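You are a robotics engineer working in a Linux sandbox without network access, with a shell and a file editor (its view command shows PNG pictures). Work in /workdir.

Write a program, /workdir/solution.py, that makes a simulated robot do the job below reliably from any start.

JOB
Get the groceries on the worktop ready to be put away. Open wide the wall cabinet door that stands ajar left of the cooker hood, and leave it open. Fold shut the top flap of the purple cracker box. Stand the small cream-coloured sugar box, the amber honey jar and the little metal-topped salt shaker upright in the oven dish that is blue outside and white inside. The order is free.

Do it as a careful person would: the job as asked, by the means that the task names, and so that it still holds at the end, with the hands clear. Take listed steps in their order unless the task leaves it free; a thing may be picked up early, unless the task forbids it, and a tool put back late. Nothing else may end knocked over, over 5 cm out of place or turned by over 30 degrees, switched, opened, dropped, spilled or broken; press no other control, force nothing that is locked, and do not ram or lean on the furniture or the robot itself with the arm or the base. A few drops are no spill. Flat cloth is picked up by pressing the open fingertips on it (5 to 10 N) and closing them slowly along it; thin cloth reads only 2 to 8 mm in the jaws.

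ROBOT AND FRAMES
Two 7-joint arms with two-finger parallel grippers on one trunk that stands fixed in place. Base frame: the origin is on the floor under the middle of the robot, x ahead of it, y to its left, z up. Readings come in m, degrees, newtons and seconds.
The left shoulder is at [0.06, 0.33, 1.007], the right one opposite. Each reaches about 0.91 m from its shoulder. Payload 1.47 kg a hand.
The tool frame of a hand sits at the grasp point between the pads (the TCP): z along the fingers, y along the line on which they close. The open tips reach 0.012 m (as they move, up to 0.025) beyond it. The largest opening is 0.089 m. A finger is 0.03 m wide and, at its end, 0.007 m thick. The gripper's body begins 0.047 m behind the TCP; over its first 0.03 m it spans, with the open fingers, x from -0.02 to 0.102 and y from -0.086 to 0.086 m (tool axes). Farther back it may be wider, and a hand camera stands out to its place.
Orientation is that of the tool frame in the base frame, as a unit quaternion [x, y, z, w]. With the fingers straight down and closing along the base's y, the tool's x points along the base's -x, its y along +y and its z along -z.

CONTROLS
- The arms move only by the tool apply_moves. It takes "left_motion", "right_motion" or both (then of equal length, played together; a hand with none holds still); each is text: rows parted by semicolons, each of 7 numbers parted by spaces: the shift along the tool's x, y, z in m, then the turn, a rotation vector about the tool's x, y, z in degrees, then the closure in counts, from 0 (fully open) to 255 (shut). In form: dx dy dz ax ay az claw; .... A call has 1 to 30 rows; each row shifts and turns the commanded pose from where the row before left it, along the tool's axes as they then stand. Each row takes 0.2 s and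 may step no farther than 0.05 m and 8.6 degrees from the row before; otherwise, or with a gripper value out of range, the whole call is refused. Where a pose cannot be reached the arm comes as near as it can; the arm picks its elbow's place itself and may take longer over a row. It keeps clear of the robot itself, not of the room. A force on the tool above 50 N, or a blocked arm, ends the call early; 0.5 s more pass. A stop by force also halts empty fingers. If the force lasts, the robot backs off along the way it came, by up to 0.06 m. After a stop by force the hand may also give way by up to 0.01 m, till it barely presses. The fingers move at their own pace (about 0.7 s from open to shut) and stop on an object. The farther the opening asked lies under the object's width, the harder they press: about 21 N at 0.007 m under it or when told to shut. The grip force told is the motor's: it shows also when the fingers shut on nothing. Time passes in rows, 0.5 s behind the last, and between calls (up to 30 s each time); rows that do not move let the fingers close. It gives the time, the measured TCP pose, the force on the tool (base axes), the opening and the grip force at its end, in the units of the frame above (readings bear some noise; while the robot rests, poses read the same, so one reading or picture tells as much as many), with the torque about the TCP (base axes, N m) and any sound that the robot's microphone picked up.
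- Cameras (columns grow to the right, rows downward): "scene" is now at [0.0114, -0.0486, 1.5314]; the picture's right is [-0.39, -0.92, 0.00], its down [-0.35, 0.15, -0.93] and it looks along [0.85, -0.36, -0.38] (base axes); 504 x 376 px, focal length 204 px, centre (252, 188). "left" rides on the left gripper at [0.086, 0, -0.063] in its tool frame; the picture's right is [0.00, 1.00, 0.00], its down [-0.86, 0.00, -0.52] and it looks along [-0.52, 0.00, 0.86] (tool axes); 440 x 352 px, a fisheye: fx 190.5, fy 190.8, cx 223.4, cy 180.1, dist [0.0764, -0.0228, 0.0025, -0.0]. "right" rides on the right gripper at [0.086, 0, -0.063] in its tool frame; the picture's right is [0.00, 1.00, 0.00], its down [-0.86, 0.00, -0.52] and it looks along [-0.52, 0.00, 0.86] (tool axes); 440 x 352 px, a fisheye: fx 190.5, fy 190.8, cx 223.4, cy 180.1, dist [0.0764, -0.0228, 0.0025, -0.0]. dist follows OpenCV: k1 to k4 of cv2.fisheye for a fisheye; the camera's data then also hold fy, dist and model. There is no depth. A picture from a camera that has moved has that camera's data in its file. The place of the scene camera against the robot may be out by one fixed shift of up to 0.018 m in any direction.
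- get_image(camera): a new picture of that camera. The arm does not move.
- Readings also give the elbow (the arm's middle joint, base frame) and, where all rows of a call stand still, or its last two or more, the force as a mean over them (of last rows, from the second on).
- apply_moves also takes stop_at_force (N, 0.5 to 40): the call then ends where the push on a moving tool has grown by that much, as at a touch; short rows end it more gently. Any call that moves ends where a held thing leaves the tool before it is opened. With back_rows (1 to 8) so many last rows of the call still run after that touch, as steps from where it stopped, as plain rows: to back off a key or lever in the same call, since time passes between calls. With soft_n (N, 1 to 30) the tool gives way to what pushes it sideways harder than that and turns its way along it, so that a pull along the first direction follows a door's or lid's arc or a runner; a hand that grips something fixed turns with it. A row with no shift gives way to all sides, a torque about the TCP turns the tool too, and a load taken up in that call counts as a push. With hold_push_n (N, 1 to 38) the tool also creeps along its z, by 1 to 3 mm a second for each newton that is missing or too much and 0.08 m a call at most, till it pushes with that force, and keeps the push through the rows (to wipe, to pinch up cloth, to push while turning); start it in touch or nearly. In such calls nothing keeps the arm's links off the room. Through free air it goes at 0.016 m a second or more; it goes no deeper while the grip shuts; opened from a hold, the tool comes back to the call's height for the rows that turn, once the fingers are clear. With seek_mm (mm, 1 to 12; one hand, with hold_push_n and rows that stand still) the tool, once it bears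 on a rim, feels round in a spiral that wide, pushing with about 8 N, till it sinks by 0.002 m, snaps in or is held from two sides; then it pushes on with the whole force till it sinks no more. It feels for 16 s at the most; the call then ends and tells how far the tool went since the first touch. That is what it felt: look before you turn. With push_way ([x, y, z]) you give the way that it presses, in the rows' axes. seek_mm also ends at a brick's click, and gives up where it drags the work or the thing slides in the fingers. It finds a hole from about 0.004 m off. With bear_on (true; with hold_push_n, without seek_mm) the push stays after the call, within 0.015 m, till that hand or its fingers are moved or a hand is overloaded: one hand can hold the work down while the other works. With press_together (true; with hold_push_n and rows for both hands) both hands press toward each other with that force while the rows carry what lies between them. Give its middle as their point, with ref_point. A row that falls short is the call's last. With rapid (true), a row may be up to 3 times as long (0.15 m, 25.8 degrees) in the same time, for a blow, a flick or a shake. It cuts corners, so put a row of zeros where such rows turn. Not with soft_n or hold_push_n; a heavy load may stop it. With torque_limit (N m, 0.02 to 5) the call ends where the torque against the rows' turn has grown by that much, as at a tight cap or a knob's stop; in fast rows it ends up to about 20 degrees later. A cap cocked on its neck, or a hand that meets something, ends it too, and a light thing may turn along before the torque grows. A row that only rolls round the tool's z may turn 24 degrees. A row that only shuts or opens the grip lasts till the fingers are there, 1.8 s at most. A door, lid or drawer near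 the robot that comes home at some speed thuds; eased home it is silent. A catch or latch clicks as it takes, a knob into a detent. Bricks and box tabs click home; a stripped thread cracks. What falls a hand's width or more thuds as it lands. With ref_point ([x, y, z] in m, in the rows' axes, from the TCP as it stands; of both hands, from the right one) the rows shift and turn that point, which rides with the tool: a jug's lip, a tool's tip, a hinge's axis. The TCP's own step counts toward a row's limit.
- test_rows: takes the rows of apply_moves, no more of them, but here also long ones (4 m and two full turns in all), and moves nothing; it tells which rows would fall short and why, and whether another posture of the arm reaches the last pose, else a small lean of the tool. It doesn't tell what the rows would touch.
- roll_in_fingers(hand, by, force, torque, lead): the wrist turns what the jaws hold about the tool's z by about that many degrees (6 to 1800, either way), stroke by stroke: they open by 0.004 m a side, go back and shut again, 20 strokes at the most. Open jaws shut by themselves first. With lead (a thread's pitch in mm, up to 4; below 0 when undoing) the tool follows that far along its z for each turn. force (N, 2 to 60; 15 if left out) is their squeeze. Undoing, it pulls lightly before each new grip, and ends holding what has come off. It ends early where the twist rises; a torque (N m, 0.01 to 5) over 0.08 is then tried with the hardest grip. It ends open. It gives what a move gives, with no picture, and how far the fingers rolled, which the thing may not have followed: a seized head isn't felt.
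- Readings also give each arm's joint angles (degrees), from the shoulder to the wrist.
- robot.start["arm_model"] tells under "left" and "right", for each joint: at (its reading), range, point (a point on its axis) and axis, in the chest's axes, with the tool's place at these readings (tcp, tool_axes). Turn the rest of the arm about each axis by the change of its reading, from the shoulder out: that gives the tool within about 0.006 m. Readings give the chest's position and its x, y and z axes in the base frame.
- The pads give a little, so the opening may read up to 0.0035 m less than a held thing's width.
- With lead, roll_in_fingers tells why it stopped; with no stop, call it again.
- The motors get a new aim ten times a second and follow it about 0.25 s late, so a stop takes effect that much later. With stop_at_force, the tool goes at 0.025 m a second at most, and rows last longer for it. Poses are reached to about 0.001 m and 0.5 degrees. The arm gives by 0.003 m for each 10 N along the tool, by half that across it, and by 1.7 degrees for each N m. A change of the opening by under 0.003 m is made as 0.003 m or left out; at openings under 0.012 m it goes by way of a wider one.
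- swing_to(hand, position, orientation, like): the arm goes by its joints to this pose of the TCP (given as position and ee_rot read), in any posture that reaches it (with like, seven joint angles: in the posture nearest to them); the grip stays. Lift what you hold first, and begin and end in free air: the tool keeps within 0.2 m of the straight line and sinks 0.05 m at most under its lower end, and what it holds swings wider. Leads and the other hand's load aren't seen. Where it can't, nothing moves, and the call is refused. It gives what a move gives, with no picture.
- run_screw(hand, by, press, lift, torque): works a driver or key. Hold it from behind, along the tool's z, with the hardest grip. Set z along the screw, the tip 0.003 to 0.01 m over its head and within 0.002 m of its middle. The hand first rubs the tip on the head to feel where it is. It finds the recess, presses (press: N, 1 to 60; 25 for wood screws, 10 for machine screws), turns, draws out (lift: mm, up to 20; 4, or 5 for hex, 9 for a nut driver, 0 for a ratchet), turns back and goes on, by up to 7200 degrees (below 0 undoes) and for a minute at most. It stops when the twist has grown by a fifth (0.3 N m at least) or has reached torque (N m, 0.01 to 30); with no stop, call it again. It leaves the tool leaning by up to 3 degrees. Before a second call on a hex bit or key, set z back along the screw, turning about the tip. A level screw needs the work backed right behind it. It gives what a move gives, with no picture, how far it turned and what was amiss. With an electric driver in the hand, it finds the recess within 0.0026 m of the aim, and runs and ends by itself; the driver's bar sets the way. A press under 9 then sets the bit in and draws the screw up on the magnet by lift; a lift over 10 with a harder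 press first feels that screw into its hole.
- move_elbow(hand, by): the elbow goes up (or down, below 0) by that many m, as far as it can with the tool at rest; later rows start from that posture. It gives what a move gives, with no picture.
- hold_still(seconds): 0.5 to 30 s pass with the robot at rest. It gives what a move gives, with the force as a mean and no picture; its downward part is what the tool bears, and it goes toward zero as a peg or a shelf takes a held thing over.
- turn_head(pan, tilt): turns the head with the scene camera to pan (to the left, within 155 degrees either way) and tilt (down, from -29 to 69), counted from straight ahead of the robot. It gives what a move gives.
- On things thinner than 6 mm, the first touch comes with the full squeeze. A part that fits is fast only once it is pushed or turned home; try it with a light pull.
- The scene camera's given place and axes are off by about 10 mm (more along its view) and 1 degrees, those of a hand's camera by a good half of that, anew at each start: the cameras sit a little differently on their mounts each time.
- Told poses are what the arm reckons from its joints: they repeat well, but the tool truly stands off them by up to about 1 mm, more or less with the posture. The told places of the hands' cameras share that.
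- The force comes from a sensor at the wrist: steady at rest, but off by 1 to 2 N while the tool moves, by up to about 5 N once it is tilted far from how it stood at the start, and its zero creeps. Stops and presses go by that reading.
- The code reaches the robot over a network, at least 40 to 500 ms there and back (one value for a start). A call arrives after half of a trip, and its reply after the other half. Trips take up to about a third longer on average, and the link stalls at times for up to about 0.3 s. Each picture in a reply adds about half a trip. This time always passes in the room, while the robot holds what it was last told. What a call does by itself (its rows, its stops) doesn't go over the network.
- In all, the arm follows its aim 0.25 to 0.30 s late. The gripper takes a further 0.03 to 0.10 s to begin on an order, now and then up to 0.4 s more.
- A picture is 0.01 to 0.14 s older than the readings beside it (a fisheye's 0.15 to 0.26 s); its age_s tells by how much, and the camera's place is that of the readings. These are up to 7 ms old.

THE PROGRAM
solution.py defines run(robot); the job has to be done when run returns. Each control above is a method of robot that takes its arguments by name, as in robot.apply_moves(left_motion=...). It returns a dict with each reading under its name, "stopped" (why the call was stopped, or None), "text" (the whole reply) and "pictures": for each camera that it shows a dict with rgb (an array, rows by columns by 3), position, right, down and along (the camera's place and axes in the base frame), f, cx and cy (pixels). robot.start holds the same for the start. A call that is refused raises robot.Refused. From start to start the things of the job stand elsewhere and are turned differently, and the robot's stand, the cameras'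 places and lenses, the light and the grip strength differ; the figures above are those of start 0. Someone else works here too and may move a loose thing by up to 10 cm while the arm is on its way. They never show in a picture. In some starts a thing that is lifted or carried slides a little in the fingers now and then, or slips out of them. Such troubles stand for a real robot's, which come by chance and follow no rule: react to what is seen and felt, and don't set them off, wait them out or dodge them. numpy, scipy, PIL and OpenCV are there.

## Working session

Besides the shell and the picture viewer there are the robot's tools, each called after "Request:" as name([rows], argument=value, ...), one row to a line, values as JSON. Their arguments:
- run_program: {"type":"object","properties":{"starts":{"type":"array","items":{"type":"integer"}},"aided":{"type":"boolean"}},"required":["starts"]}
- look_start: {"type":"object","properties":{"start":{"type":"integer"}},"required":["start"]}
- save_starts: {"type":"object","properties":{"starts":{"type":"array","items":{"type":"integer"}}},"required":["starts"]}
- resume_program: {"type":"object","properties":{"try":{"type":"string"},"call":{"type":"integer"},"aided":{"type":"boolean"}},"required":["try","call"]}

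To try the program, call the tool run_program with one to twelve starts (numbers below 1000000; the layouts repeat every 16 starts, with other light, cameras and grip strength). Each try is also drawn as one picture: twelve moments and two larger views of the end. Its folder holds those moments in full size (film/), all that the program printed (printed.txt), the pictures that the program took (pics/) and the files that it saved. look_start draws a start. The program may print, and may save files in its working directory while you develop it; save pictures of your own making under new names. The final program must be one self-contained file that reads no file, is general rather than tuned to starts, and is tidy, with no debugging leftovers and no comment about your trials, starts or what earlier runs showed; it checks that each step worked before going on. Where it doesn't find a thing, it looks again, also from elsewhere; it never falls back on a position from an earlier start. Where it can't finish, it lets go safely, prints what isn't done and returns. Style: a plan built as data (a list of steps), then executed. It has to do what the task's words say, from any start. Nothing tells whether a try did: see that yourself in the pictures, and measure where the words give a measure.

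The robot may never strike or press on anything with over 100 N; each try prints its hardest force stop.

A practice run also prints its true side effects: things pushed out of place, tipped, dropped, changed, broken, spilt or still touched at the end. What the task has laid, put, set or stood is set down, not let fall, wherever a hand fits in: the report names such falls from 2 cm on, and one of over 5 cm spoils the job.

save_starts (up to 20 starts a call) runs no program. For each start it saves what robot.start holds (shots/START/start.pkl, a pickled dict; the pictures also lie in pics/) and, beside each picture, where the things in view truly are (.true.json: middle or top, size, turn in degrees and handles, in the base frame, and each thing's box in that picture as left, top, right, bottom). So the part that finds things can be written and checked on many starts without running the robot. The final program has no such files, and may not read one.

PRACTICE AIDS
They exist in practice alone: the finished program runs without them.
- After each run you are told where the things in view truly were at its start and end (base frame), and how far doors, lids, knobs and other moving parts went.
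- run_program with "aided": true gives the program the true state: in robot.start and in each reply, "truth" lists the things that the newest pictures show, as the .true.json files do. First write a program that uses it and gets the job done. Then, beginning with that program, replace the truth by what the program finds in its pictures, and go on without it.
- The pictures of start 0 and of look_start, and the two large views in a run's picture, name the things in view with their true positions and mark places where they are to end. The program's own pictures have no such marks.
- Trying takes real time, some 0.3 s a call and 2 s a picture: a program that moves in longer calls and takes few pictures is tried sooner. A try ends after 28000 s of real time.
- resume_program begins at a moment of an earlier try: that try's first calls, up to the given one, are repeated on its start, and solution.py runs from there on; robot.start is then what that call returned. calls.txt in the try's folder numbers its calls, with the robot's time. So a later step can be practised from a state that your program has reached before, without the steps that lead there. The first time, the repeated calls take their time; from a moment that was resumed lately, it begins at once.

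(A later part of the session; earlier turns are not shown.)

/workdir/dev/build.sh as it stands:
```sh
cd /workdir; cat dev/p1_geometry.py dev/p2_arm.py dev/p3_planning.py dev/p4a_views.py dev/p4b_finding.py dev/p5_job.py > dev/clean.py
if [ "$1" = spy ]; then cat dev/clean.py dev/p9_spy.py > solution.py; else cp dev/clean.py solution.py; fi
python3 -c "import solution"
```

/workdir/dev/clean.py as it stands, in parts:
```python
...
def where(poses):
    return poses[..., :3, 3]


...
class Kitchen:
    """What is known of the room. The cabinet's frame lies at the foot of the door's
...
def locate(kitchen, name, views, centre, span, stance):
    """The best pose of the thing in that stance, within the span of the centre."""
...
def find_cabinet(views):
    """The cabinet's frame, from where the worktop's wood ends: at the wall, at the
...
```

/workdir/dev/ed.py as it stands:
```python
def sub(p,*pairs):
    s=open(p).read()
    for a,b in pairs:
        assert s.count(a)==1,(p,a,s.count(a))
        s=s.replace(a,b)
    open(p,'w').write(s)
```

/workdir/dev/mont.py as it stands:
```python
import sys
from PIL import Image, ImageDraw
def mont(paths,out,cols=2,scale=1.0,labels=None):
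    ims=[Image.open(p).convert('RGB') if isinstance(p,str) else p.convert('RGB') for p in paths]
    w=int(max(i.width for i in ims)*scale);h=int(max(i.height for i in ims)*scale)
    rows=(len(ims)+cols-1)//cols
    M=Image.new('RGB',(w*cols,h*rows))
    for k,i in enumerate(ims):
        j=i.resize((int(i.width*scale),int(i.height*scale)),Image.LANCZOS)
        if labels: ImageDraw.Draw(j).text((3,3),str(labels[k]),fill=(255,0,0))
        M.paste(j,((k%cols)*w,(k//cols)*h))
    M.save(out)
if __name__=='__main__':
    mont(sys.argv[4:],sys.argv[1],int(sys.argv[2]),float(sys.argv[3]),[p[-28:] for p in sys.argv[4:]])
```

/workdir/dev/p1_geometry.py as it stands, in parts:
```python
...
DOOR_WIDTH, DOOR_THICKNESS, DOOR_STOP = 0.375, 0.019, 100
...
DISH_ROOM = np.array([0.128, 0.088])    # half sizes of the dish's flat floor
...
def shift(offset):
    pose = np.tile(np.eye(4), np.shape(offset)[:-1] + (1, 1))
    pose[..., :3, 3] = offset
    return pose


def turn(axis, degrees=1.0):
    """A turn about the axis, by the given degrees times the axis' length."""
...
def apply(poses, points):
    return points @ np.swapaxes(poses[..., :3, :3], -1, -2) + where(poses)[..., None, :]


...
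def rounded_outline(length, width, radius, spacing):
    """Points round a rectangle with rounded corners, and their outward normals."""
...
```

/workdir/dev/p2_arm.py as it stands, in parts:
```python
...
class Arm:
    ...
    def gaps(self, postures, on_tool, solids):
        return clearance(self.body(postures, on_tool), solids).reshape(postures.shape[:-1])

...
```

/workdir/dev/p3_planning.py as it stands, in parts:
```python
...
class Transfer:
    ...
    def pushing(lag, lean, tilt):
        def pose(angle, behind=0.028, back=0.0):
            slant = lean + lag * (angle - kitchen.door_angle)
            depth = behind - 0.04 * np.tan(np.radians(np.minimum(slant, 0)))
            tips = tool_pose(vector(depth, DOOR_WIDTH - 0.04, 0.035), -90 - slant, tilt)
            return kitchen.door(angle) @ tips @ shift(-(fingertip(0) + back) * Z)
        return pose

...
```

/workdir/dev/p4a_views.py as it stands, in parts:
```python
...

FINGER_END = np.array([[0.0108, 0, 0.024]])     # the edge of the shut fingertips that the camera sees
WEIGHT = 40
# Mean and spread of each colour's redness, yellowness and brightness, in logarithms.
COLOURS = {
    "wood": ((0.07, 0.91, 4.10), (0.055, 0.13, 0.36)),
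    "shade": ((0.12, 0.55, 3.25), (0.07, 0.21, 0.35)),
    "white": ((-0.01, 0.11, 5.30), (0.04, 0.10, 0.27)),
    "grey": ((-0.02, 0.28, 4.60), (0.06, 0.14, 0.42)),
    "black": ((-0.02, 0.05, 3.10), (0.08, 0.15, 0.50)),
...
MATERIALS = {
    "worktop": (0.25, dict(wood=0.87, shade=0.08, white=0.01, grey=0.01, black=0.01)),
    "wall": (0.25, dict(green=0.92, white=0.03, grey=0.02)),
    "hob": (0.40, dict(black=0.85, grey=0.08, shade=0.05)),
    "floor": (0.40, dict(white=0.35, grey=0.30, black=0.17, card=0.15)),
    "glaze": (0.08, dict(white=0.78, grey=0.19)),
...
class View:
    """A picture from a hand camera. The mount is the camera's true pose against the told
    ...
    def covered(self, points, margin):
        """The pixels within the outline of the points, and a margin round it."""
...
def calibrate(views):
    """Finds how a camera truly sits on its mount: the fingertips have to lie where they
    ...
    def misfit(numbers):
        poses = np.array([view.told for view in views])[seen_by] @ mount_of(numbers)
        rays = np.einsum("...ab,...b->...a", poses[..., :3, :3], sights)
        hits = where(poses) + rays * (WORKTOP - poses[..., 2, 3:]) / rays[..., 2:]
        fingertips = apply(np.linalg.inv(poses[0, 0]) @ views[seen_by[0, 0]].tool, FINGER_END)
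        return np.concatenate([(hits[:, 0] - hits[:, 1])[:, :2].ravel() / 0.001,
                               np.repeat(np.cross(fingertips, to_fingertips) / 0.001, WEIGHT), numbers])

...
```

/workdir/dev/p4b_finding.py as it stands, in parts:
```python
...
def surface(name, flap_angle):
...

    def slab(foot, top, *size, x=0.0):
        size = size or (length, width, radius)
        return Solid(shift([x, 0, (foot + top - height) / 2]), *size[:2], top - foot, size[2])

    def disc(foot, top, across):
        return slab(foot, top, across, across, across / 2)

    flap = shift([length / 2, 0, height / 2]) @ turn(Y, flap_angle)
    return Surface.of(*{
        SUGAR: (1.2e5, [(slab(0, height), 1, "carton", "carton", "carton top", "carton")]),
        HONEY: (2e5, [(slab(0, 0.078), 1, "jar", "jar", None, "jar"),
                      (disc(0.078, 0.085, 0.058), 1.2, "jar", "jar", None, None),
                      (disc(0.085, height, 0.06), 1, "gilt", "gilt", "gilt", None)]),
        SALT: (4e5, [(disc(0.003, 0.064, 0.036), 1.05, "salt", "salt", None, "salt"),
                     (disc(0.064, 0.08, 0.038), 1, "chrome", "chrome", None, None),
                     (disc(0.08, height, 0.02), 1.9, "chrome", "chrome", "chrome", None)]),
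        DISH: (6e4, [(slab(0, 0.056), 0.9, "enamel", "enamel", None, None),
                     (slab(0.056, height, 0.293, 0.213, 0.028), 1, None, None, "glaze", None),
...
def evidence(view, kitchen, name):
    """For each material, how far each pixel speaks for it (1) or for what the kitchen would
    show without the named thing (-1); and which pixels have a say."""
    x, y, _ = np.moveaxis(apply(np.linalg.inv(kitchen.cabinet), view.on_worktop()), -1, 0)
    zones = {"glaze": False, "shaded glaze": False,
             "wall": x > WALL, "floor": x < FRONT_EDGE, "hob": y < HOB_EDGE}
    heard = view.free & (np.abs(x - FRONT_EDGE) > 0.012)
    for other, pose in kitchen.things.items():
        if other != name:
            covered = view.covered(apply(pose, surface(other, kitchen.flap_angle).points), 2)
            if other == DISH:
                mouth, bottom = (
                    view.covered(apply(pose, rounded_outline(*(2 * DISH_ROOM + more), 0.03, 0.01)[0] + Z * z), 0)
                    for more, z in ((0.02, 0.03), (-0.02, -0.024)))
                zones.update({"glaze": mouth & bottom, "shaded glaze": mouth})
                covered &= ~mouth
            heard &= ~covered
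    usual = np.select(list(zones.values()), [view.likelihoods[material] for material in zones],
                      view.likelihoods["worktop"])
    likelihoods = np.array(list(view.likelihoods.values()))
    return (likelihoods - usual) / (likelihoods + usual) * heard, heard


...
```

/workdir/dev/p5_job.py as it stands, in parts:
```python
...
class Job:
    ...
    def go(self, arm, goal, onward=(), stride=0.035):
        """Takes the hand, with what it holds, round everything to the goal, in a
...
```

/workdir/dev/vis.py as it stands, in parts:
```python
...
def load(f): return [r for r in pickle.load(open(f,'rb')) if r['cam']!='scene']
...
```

```bash
cd /workdir/dev; cat /tmp/fg2.py; python3 - <<'E'
import pickle,json
d=pickle.load(open('/tmp/first.pkl','rb'))
v=d['018_start111']
for r in v['recs']: print(r['tag'],r['cam'],r['opening'],r['mount'] is None)
print(v['mounts'])
print(json.load(open('/workdir/shots/15/pics/000_scene.true.json'))['things'][:3])
E
ls /workdir/runs/018_start111; cat /workdir/runs/018_start111/log.txt | head -60
```

```text
import sys,glob,pickle,json,numpy as np,cv2,re
sys.path.insert(0,'/workdir/dev'); import clean as S
from mont import mont
from PIL import Image
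np.set_printoptions(precision=1,suppress=True,linewidth=200)
data=pickle.load(open('/tmp/first.pkl','rb')); out={'right':[],'left':[]}; ims=[]; labs=[]
for name,d in data.items():
  for cam in out:
    recs=[r for r in d['recs'] if r['cam']==cam]
    vs=[S.View(r['pic'],np.eye(4),r['tool'],r['balls'][:1]) for r in recs]
    ray=S.find_fingertips(vs); v=vs[0]
    px=v.project(S.apply(v.pose,ray[None]))[0]; x,y=np.int32(px.round())
    mx=np.max([r['pic']['rgb'] for r in recs],axis=0); im=np.uint8(255*(mx/255.)**.6); im[y,x]=(255,0,0)
    ims.append(Image.fromarray(im[y-15:y+25,x-25:x+25]).resize((100,80),0)); labs.append('')
    c=np.linalg.inv(v.tool)@v.told@d['mounts'][cam]; dr=c[:3,:3]@ray
    out[cam].append((S.where(c)+dr*(0.024-c[2,3])/dr[2])*1000)
for cam,o in out.items(): o=np.array(o); print(cam,o.mean(0),o.std(0),'\n',o[:,0],'\n',o[:,1])
mont(ims,'/workdir/dev/m1.png',12,1,labs)
survey right 0.0 True
survey right 0.0 True
survey right 0.0 True
survey right 0.0 True
survey left 0.0 True
survey left 0.0 True
survey left 0.0 True
{'right': array([[ 9.99930640e-01,  4.19617371e-04, -1.17702490e-02,
        -5.96335225e-03],
       [-4.21794579e-04,  9.99999894e-01, -1.82493682e-04,
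         1.16432549e-03],
       [ 1.17701712e-02,  1.87445652e-04,  9.99930712e-01,
         3.18821941e-03],
       [ 0.00000000e+00,  0.00000000e+00,  0.00000000e+00,
         1.00000000e+00]]), 'left': array([[ 9.99800462e-01,  6.78214407e-03,  1.87893249e-02,
        -8.03868973e-03],
       [-6.78836832e-03,  9.99976923e-01,  2.67504340e-04,
        -5.67475299e-03],
       [-1.87870770e-02, -3.94999820e-04,  9.99823429e-01,
        -3.60090634e-03],
       [ 0.00000000e+00,  0.00000000e+00,  0.00000000e+00,
         1.00000000e+00]])}
[{'name': 'middle wall cabinet right door', 'centre': [0.578, -0.589, 1.846], 'handles': [[0.469, -0.482, 1.59]], 'moves': 'turns', 'axis': [0.0, 0.0, 1.0], 'pivot': [0.663, -0.756, 1.467], 'now': 29.0, 'shut_open': [0.0, 100.0], 'box': [208, 0, 260, 157]}, {'name': 'cracker box flap', 'centre': [0.562, 0.19, 1.158], 'handles': [[0.549, 0.19, 1.183]], 'moves': 'turns', 'axis': [0.0, 1.0, 0.0], 'pivot': [0.582, 0.19, 1.127], 'now': 59.9, 'shut_open': [0.0, 190.0], 'box': [214, 303, 231, 348]}, {'name': 'sugar box', 'centre': [0.704, -0.321, 1.0], 'size': [0.09, 0.039, 0.171], 'yaw': 173.0, 'tilt': 0, 'foot_top_z': [0.915, 1.086], 'box': [188, 249, 213, 288]}]
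calls.txt
film
film.png
log.txt
pics
printed.txt
record.pkl
solution.py
  mount [-5.963  1.164  3.188] [ 0.011 -0.674 -0.024]
  cabinet (array([ 0.66 , -0.744,  1.467]), np.float64(0.4)) None
  mount [-8.039 -5.675 -3.601] [-0.019  1.077 -0.389]
  search[6] oven dish   [ 0.665 -0.056] q0.91 s4.0 x3.560 
  search[6] cracker box [0.549 0.191] q0.77 s2.6 x2.537 
  flap 60 true None
  search[6] sugar box   [ 0.7   -0.311] q0.77 s4.0 x1.815 
  search[6] sugar box   [ 0.736 -0.298] LYING q0.47 s4.0 x0.853 
  search[6] sugar box   [ 0.755 -0.278] LYING q0.21 s4.0 x0.510 
  search[6] honey jar   [ 0.539 -0.261] q0.64 s3.7 x1.410 
  search[6] honey jar   [ 0.549 -0.246] LYING q0.19 s3.7 x0.381 
  search[6] salt shaker [ 0.712 -0.48 ] q0.80 s4.0 x1.046 
  search[6] salt shaker [ 0.734 -0.482] LYING q0.36 s4.0 x0.584 
  door[8] 26.0 0.58 true None
  locate[10] cracker box [0.548 0.189] q0.60 s1.5 x1.879 
    90s apply_moves stopped in row 11 (left hand): the force on the tool changed by as much as was asked; the  ['heard: thud']
  search[13] cracker box [0.541 0.192] q0.57 s2.6 x1.833 
  flap 0 true None
PLAN 108s honey jar cost 0.02 tilt 35 heading 45 -> 8
  locate[14] honey jar   [ 0.539 -0.264] q0.57 s1.0 x1.857 
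  assess[14] oven dish   q0.94 s0.8 
  locate[14] oven dish   [ 0.661 -0.059] q0.92 s0.8 x1.985 
  assess[14] cracker box q0.82 s0.1 
  assess[14] sugar box   q0.44 s0.7 
  locate[14] sugar box   [ 0.7   -0.327] q0.60 s0.7 x0.786 
  search[22] oven dish   [ 0.666 -0.057] q0.93 s4.8 x5.375 
  search[22] cracker box [0.548 0.192] q0.93 s2.7 x2.412 
  flap 0 true None
  search[22] sugar box   [ 0.702 -0.312] q0.79 s5.0 x2.457 
  search[22] sugar box   [ 0.738 -0.316] LYING q0.37 s5.0 x0.905 
  search[22] honey jar   [ 0.541 -0.263] q0.64 s4.4 x1.694 
  search[22] salt shaker [ 0.713 -0.48 ] q0.80 s5.0 x1.321 
  search[22] salt shaker [ 0.711 -0.48 ] LYING q0.34 s4.8 x0.689 
PLAN 158s honey jar cost 0.02 tilt 35 heading 45 -> 8
  locate[23] honey jar   [ 0.537 -0.268] q0.58 s1.0 x1.890 
  locate[24] honey jar   [ 0.539 -0.265] q0.48 s1.0 x2.794 
    grip 0.0000 -> 0.0676 28 N
    grip 0.0596 -> 0.0676 28 N
  assess[25] oven dish   q0.87 s0.3 
  locate[25] oven dish   [ 0.663 -0.056] q0.92 s0.3 x2.052 
    191s apply_moves stopped in row 7 (right hand): the force on the tool changed by as much as was asked; the  []
  assess[27] honey jar   q0.67 s2.0 
PLAN 206s salt shaker cost 0.05 tilt 35 heading -0 -> 43
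  locate[28] salt shaker [ 0.712 -0.482] q0.79 s1.0 x1.101 
  assess[28] oven dish   q0.75 s0.1 
  assess[28] cracker box q0.00 s0.0 
  assess[28] sugar box   q0.50 s0.5 
  locate[28] sugar box   [ 0.702 -0.307] q0.58 s0.5 x1.004 
  locate[29] salt shaker [ 0.714 -0.483] q0.67 s1.0 x1.674 
    grip 0.0000 -> 0.0387 28 N
    grip 0.0307 -> 0.0387 28 N
  assess[30] oven dish   q0.86 s0.5 
  locate[30] oven dish   [ 0.663 -0.058] q0.89 s0.5 x3.783 
    242s apply_moves stopped in row 6 (right hand): the force on the tool changed by as much as was asked; the  []
  assess[32] salt shaker q0.55 s2.0 
PLAN 253s sugar box cost 0.03 tilt 40 heading -7 -> 6
  locate[33] sugar box   [ 0.703 -0.313] q0.93 s1.0 x1.594 
  assess[33] oven dish   q0.92 s0.6 
  locate[33] oven dish   [ 0.664 -0.059] q0.92 s0.6 x1.276 
  assess[33] cracker box q0.88 s0.1 
```

```bash
cd /workdir/dev; sed -i 's/np.array(\[\[0.0108, 0, 0.024\]\])/np.array([[0.0102, 0, 0.024]])/' p4a_views.py; sh build.sh; cat > /tmp/cal.py <<'E'
import sys,pickle,json,numpy as np
sys.path.insert(0,'/workdir/dev'); import clean as S
np.set_printoptions(precision=1,suppress=True,linewidth=200)
def lay(s):
    d={}
    for c in('scene','left','right'):
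        for t in json.load(open(f'/workdir/shots/{s}/pics/000_{c}.true.json'))['things']: d[t['name']]=t
    return d
data=pickle.load(open('/tmp/first.pkl','rb')); part=int(sys.argv[1]); W=[int(w) for w in sys.argv[2:]]
res={}
for i,(name,d) in enumerate(data.items()):
    if i%2!=part: continue
    T=lay(int(name.split('start')[1])%16)
    V={cam:[S.View(r['pic'],np.eye(4),r['tool'],r['balls']) for r in d['recs'] if r['cam']==cam] for cam in('right','left')}
    for w in W:
        S.WEIGHT=w; k=S.Kitchen(); err={}; mm={}
        for cam,vs in V.items():
            for v in vs: v.mount=np.eye(4)
            mm[cam]=S.calibrate(vs)
        k.cabinet=S.find_cabinet(V['right'])
        for n in (S.DISH,S.CRACKERS,S.SUGAR,S.HONEY,S.SALT):
            s=S.locate(k,n,V['left' if n==S.CRACKERS else 'right'],np.array(T[n]['centre']),(0.035,0.035),np.eye(4))
            k.things[n]=s.pose; err[n]=(S.where(s.pose)-T[n]['centre'])[:2]*1000
        res[name,w]=dict(err=err,mm=mm)
        print(name,w,*[err[n].round() for n in err],flush=True)
pickle.dump(res,open(f'/tmp/cal{part}.pkl','wb'))
E
export OMP_NUM_THREADS=1 OPENBLAS_NUM_THREADS=1; time (python3 /tmp/cal.py 0 0 10 40 200 > /tmp/cal0.txt & python3 /tmp/cal.py 1 0 10 40 200 > /tmp/cal1.txt; wait); grep 111 /tmp/cal*.txt
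cat > /tmp/cal2.py <<'E'
import pickle,numpy as np
np.set_printoptions(precision=1,suppress=True,linewidth=200)
r={**pickle.load(open('/tmp/cal0.pkl','rb')),**pickle.load(open('/tmp/cal1.pkl','rb'))}
for w in sorted({k[1] for k in r}):
    print('weight',w)
    for n in next(iter(r.values()))['err']:
        e=np.array([v['err'][n] for k,v in r.items() if k[1]==w])
        print('  %-12s mean'%n,e.mean(0),'sd',e.std(0),'max',np.abs(e).max(0))
E
python3 /tmp/cal2.py
```

```text
/tmp/cal1.txt:018_start111 0 [-3.  9.] [0. 1.] [-4. 10.] [-4. 10.] [-3. 11.]
/tmp/cal1.txt:018_start111 10 [-2.  6.] [0. 1.] [-3.  8.] [-2.  7.] [-2.  8.]
/tmp/cal1.txt:018_start111 40 [0. 5.] [-0.  2.] [-2.  7.] [-1.  5.] [-2.  6.]
/tmp/cal1.txt:018_start111 200 [0. 5.] [-0.  2.] [-1.  7.] [-1.  5.] [-2.  6.]
weight 0
  oven dish    mean [1.8 1.2] sd [2.  2.1] max [6.  8.8]
  cracker box  mean [-1.3  0.5] sd [1.9 1.3] max [5.2 3.2]
  sugar box    mean [-0.3 -0.6] sd [2.  2.5] max [ 5.  10.2]
  honey jar    mean [-0.4  0.7] sd [1.6 2.2] max [3.6 9.8]
  salt shaker  mean [-1.8  0.8] sd [1.5 2.4] max [ 4.6 10.6]
weight 10
  oven dish    mean [1.8 1.3] sd [1.4 1.6] max [5.2 6.4]
  cracker box  mean [-0.8  0.8] sd [0.8 1. ] max [2.8 3.2]
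  sugar box    mean [-0.4 -0.2] sd [1.3 2.1] max [3.8 8.4]
  honey jar    mean [-0.4  1. ] sd [1.2 1.7] max [2.8 6.6]
  salt shaker  mean [-2.   1.1] sd [1.  1.8] max [4. 8.]
weight 40
  oven dish    mean [1.6 1.6] sd [1.1 1.3] max [3.6 4.8]
  cracker box  mean [-0.9  0.8] sd [0.8 1.1] max [2.8 2.8]
  sugar box    mean [-0.6  0. ] sd [1.3 1.7] max [4.  6.6]
  honey jar    mean [-0.6  1.1] sd [1.  1.3] max [2.8 5. ]
  salt shaker  mean [-2.2  1.4] sd [1.  1.3] max [4.4 6.4]
weight 200
  oven dish    mean [1.4 1.6] sd [1.1 1.3] max [3.2 4.8]
  cracker box  mean [-0.9  0.8] sd [0.9 1.2] max [2.8 2.8]
  sugar box    mean [-0.4  0.1] sd [1.3 1.9] max [3.6 7. ]
  honey jar    mean [-0.5  1.1] sd [1.  1.4] max [2.8 5.4]
  salt shaker  mean [-2.2  1.4] sd [1.  1.3] max [4.2 6.2]
real	4m46.738s
user	9m17.433s
sys	0m10.114s
```

```bash
cd /workdir/dev; cat ed.py; python3 - <<'E'
from ed import sub
sub('p4a_views.py',
('''FINGER_END = np.array([[0.0108, 0, 0.024]])     # the edge of the shut fingertips that the camera sees
WEIGHT = 40
''','''FINGER_END = np.array([[0.0102, 0, 0.024]])     # the shut fingertips' edge that the camera sees
FINGER_WEIGHT = 40          # in calibrating, that edge counts as much as so many marks in the wood

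'''),
('''np.repeat(np.cross(fingertips, to_fingertips) / 0.001, WEIGHT), numbers])''','''np.repeat(np.cross(fingertips, to_fingertips) / 0.001, FINGER_WEIGHT),
                               numbers])'''),
)
E
sh build.sh; awk 'length>108{print FILENAME":"FNR": "length": "$0}' p1_geometry.py p2_arm.py p3_planning.py p4a_views.py p4b_finding.py p5_job.py; awk 'length>100' clean.py | wc -l
```

```text
def sub(p,*pairs):
    s=open(p).read()
    for a,b in pairs:
        assert s.count(a)==1,(p,a,s.count(a))
        s=s.replace(a,b)
    open(p,'w').write(s)
p3_planning.py:58: 112:     return np.where((gaps.min(axis=1) < least).any(axis=0), np.inf, (strides * (1 + 40 * crowding)).sum(axis=0))
p4a_views.py:52: 111:     return {material: (colours @ np.float32([{"any": 0.03, **shares}.get(name, 0) for name in COLOURS]) + 1e-4)
p4a_views.py:146: 109:     view, light = views[0], np.log(np.clip(np.max([view.rgb[..., 0] for view in views], axis=0), 0, 110) + 8)
p4a_views.py:178: 109:             marks = cv2.goodFeaturesToTrack(first, 60, 0.05, 12, mask=first_bare & second_bare, blockSize=11)
p4b_finding.py:67: 110:         CRACKERS: (8e4, [(slab(0, height), 1, "print", "packet", "lining" if flap_angle > 45 else None, None),
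p4b_finding.py:87: 113:                     view.covered(apply(pose, rounded_outline(*(2 * DISH_ROOM + more), 0.03, 0.01)[0] + Z * z), 0)
p4b_finding.py:107: 109:             ranges = (eyes ** 2).sum(axis=1, keepdims=True) - 2 * eyes @ points.T + (points ** 2).sum(axis=1)
p5_job.py:123: 110:         sighting = locate(self.kitchen, name, views, where(known), (0.12, 0.12), shift(-where(known)) @ known)
p5_job.py:313: 112:         self.go(arm, pushing(start, 0.06, 0.08), [pushing(angle) for angle in np.linspace(start, DOOR_STOP, 8)])
48Traceback (most recent call last):
  File "<stdin>", line 2, in <module>
  File "/workdir/dev/ed.py", line 4, in sub
    assert s.count(a)==1,(p,a,s.count(a))
           ^^^^^^^^^^^^^
AssertionError: ('p4a_views.py', 'FINGER_END = np.array([[0.0108, 0, 0.024]])     # the edge of the shut fingertips that the camera sees\nWEIGHT = 40\n', 0)
```

```bash
cd /workdir/dev; python3 - <<'E'
from ed import sub
sub('p4a_views.py',
('''FINGER_END = np.array([[0.0102, 0, 0.024]])     # the edge of the shut fingertips that the camera sees
WEIGHT = 40
''','''FINGER_END = np.array([[0.0102, 0, 0.024]])     # the shut fingertips' edge that the camera sees
FINGER_WEIGHT = 40          # in calibrating, that edge counts as much as so many marks in the wood

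'''),
('''        return np.concatenate([(hits[:, 0] - hits[:, 1])[:, :2].ravel() / 0.001,
                               np.repeat(np.cross(fingertips, to_fingertips) / 0.001, WEIGHT), numbers])''',
'''        misses = np.concatenate([(hits[:, 0] - hits[:, 1])[:, :2].ravel(),
                                 np.repeat(np.cross(fingertips, to_fingertips), FINGER_WEIGHT)])
        return np.concatenate([misses / 0.001, numbers])'''),
('''    return {material: (colours @ np.float32([{"any": 0.03, **shares}.get(name, 0) for name in COLOURS]) + 1e-4)
            * (busy * patterned + (1 - busy) * (1 - patterned))
            for material, (busy, shares) in MATERIALS.items()}
''','''    likelihoods = {}
    for material, (busy, shares) in MATERIALS.items():
        mixture = np.float32([{"any": 0.03, **shares}.get(name, 0) for name in COLOURS])
        texture = busy * patterned + (1 - busy) * (1 - patterned)
        likelihoods[material] = (colours @ mixture + 1e-4) * texture
    return likelihoods
'''),
('''    view, light = views[0], np.log(np.clip(np.max([view.rgb[..., 0] for view in views], axis=0), 0, 110) + 8)
''','''    view, brightest = views[0], np.max([view.rgb[..., 0] for view in views], axis=0)
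    light = np.log(np.clip(brightest, 0, 110) + 8)
'''),
('''            marks = cv2.goodFeaturesToTrack(first, 60, 0.05, 12, mask=first_bare & second_bare, blockSize=11)
''','''            bare = first_bare & second_bare
            marks = cv2.goodFeaturesToTrack(first, 60, 0.05, 12, mask=bare, blockSize=11)
'''),
)
sub('p3_planning.py',
('''    return np.where((gaps.min(axis=1) < least).any(axis=0), np.inf, (strides * (1 + 40 * crowding)).sum(axis=0))
''','''    blocked = (gaps.min(axis=1) < least).any(axis=0)
    return np.where(blocked, np.inf, (strides * (1 + 40 * crowding)).sum(axis=0))
'''))
sub('p4b_finding.py',
('''    flap = shift([length / 2, 0, height / 2]) @ turn(Y, flap_angle)
''','''    flap = shift([length / 2, 0, height / 2]) @ turn(Y, flap_angle)
    mouth = "lining" if flap_angle > 45 else None
'''),
('''1, "print", "packet", "lining" if flap_angle > 45 else None, None),''','''1, "print", "packet", mouth, None),'''),
('''                mouth, bottom = (
                    view.covered(apply(pose, rounded_outline(*(2 * DISH_ROOM + more), 0.03, 0.01)[0] + Z * z), 0)
                    for more, z in ((0.02, 0.03), (-0.02, -0.024)))
''','''                rings = [rounded_outline(*(2 * DISH_ROOM + wider), 0.03, 0.01)[0] + Z * height
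                         for wider, height in ((0.02, 0.03), (-0.02, -0.024))]
                mouth, bottom = (view.covered(apply(pose, ring), 0) for ring in rings)
'''),
('''            ranges = (eyes ** 2).sum(axis=1, keepdims=True) - 2 * eyes @ points.T + (points ** 2).sum(axis=1)
''','''            ranges = (eyes ** 2).sum(axis=1)[:, None] - 2 * eyes @ points.T + (points ** 2).sum(axis=1)
'''))
sub('p5_job.py',
('''        sighting = locate(self.kitchen, name, views, where(known), (0.12, 0.12), shift(-where(known)) @ known)
''','''        stance = shift(-where(known)) @ known
        sighting = locate(self.kitchen, name, views, where(known), (0.12, 0.12), stance)
'''),
('''        self.go(arm, pushing(start, 0.06, 0.08), [pushing(angle) for angle in np.linspace(start, DOOR_STOP, 8)])
''','''        arc = [pushing(angle) for angle in np.linspace(start, DOOR_STOP, 8)]
        self.go(arm, pushing(start, 0.06, 0.08), arc)
'''))
E
sh build.sh; awk 'length>104{print FILENAME":"FNR": "length": "$0}' p1_geometry.py p2_arm.py p3_planning.py p4a_views.py p4b_finding.py p5_job.py; cat fakeall.sh
```

```text
p2_arm.py:100: 106:         return (self.links(postures.reshape(-1, 7))[:, 6] @ self.tool).reshape(*postures.shape[:-1], 4, 4)
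p2_arm.py:135: 107:         joints = np.radians([0, 10, 0, 100, 0, 30, 0] + np.outer(bearings * self.axes[0, 2], np.eye(7)[0]))
p3_planning.py:33: 107:         return np.concatenate([shift(offsets) @ pose, [swung, squared, shift(0.08 * Z) @ squared], rolled])
p3_planning.py:77: 105:                  + loaded * sway(arm.tools(postures), goal) - np.linalg.norm(where(goal) - where(start)))
p3_planning.py:97: 106:         vias = np.clip(start + (end - start) * shares + scatter, arm.limits[0] + 0.2, arm.limits[1] - 0.2)
p3_planning.py:290: 107:             transfers.append(Transfer(name, grasp, setting[name].tools[pick] @ np.linalg.inv(grasp), cost))
p4b_finding.py:71: 107:                          (Solid.block(flap, (-length, -width / 2, -0.015), (0.001 - length, width / 2, 0)),
p4b_finding.py:229: 105:         return shift(vector(numbers[..., 0], numbers[..., 1], CABINET_BOTTOM)) @ turn(Z, numbers[..., 2])
p4b_finding.py:235: 106:     trials = np.transpose(grid(np.arange(0.4, 1.0, 0.02), np.arange(-1.1, -0.4, 0.02), range(-12, 13, 3)))
p5_job.py:46: 105:             on_tool = np.vstack([on_tool, carried(np.linalg.inv(self.load.grasp), skin(self.load.name))])
p5_job.py:318: 105:         if not arm.move(*[pushing(angle) for angle in np.linspace(start, 90, 12)], stride=0.005, feel=8):
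p5_job.py:338: 105:                 arm.move(shift(Z * (WORKTOP + 0.02 - arm.pose[2, 3])) @ arm.pose, stride=0.003, feel=3.5)
cd /workdir/dev; export OMP_NUM_THREADS=1 OPENBLAS_NUM_THREADS=1
python3 fake.py $1 $(seq $2 2 $3) > /tmp/f1.txt 2>&1 & python3 fake.py $1 $(seq $(($2+1)) 2 $3) > /tmp/f2.txt 2>&1; wait; sort -n /tmp/f1.txt /tmp/f2.txt | cut -c1-330
```

```bash
cd /workdir/dev; sh build.sh spy; wc -l ../solution.py
```

```text
1735 ../solution.py
```

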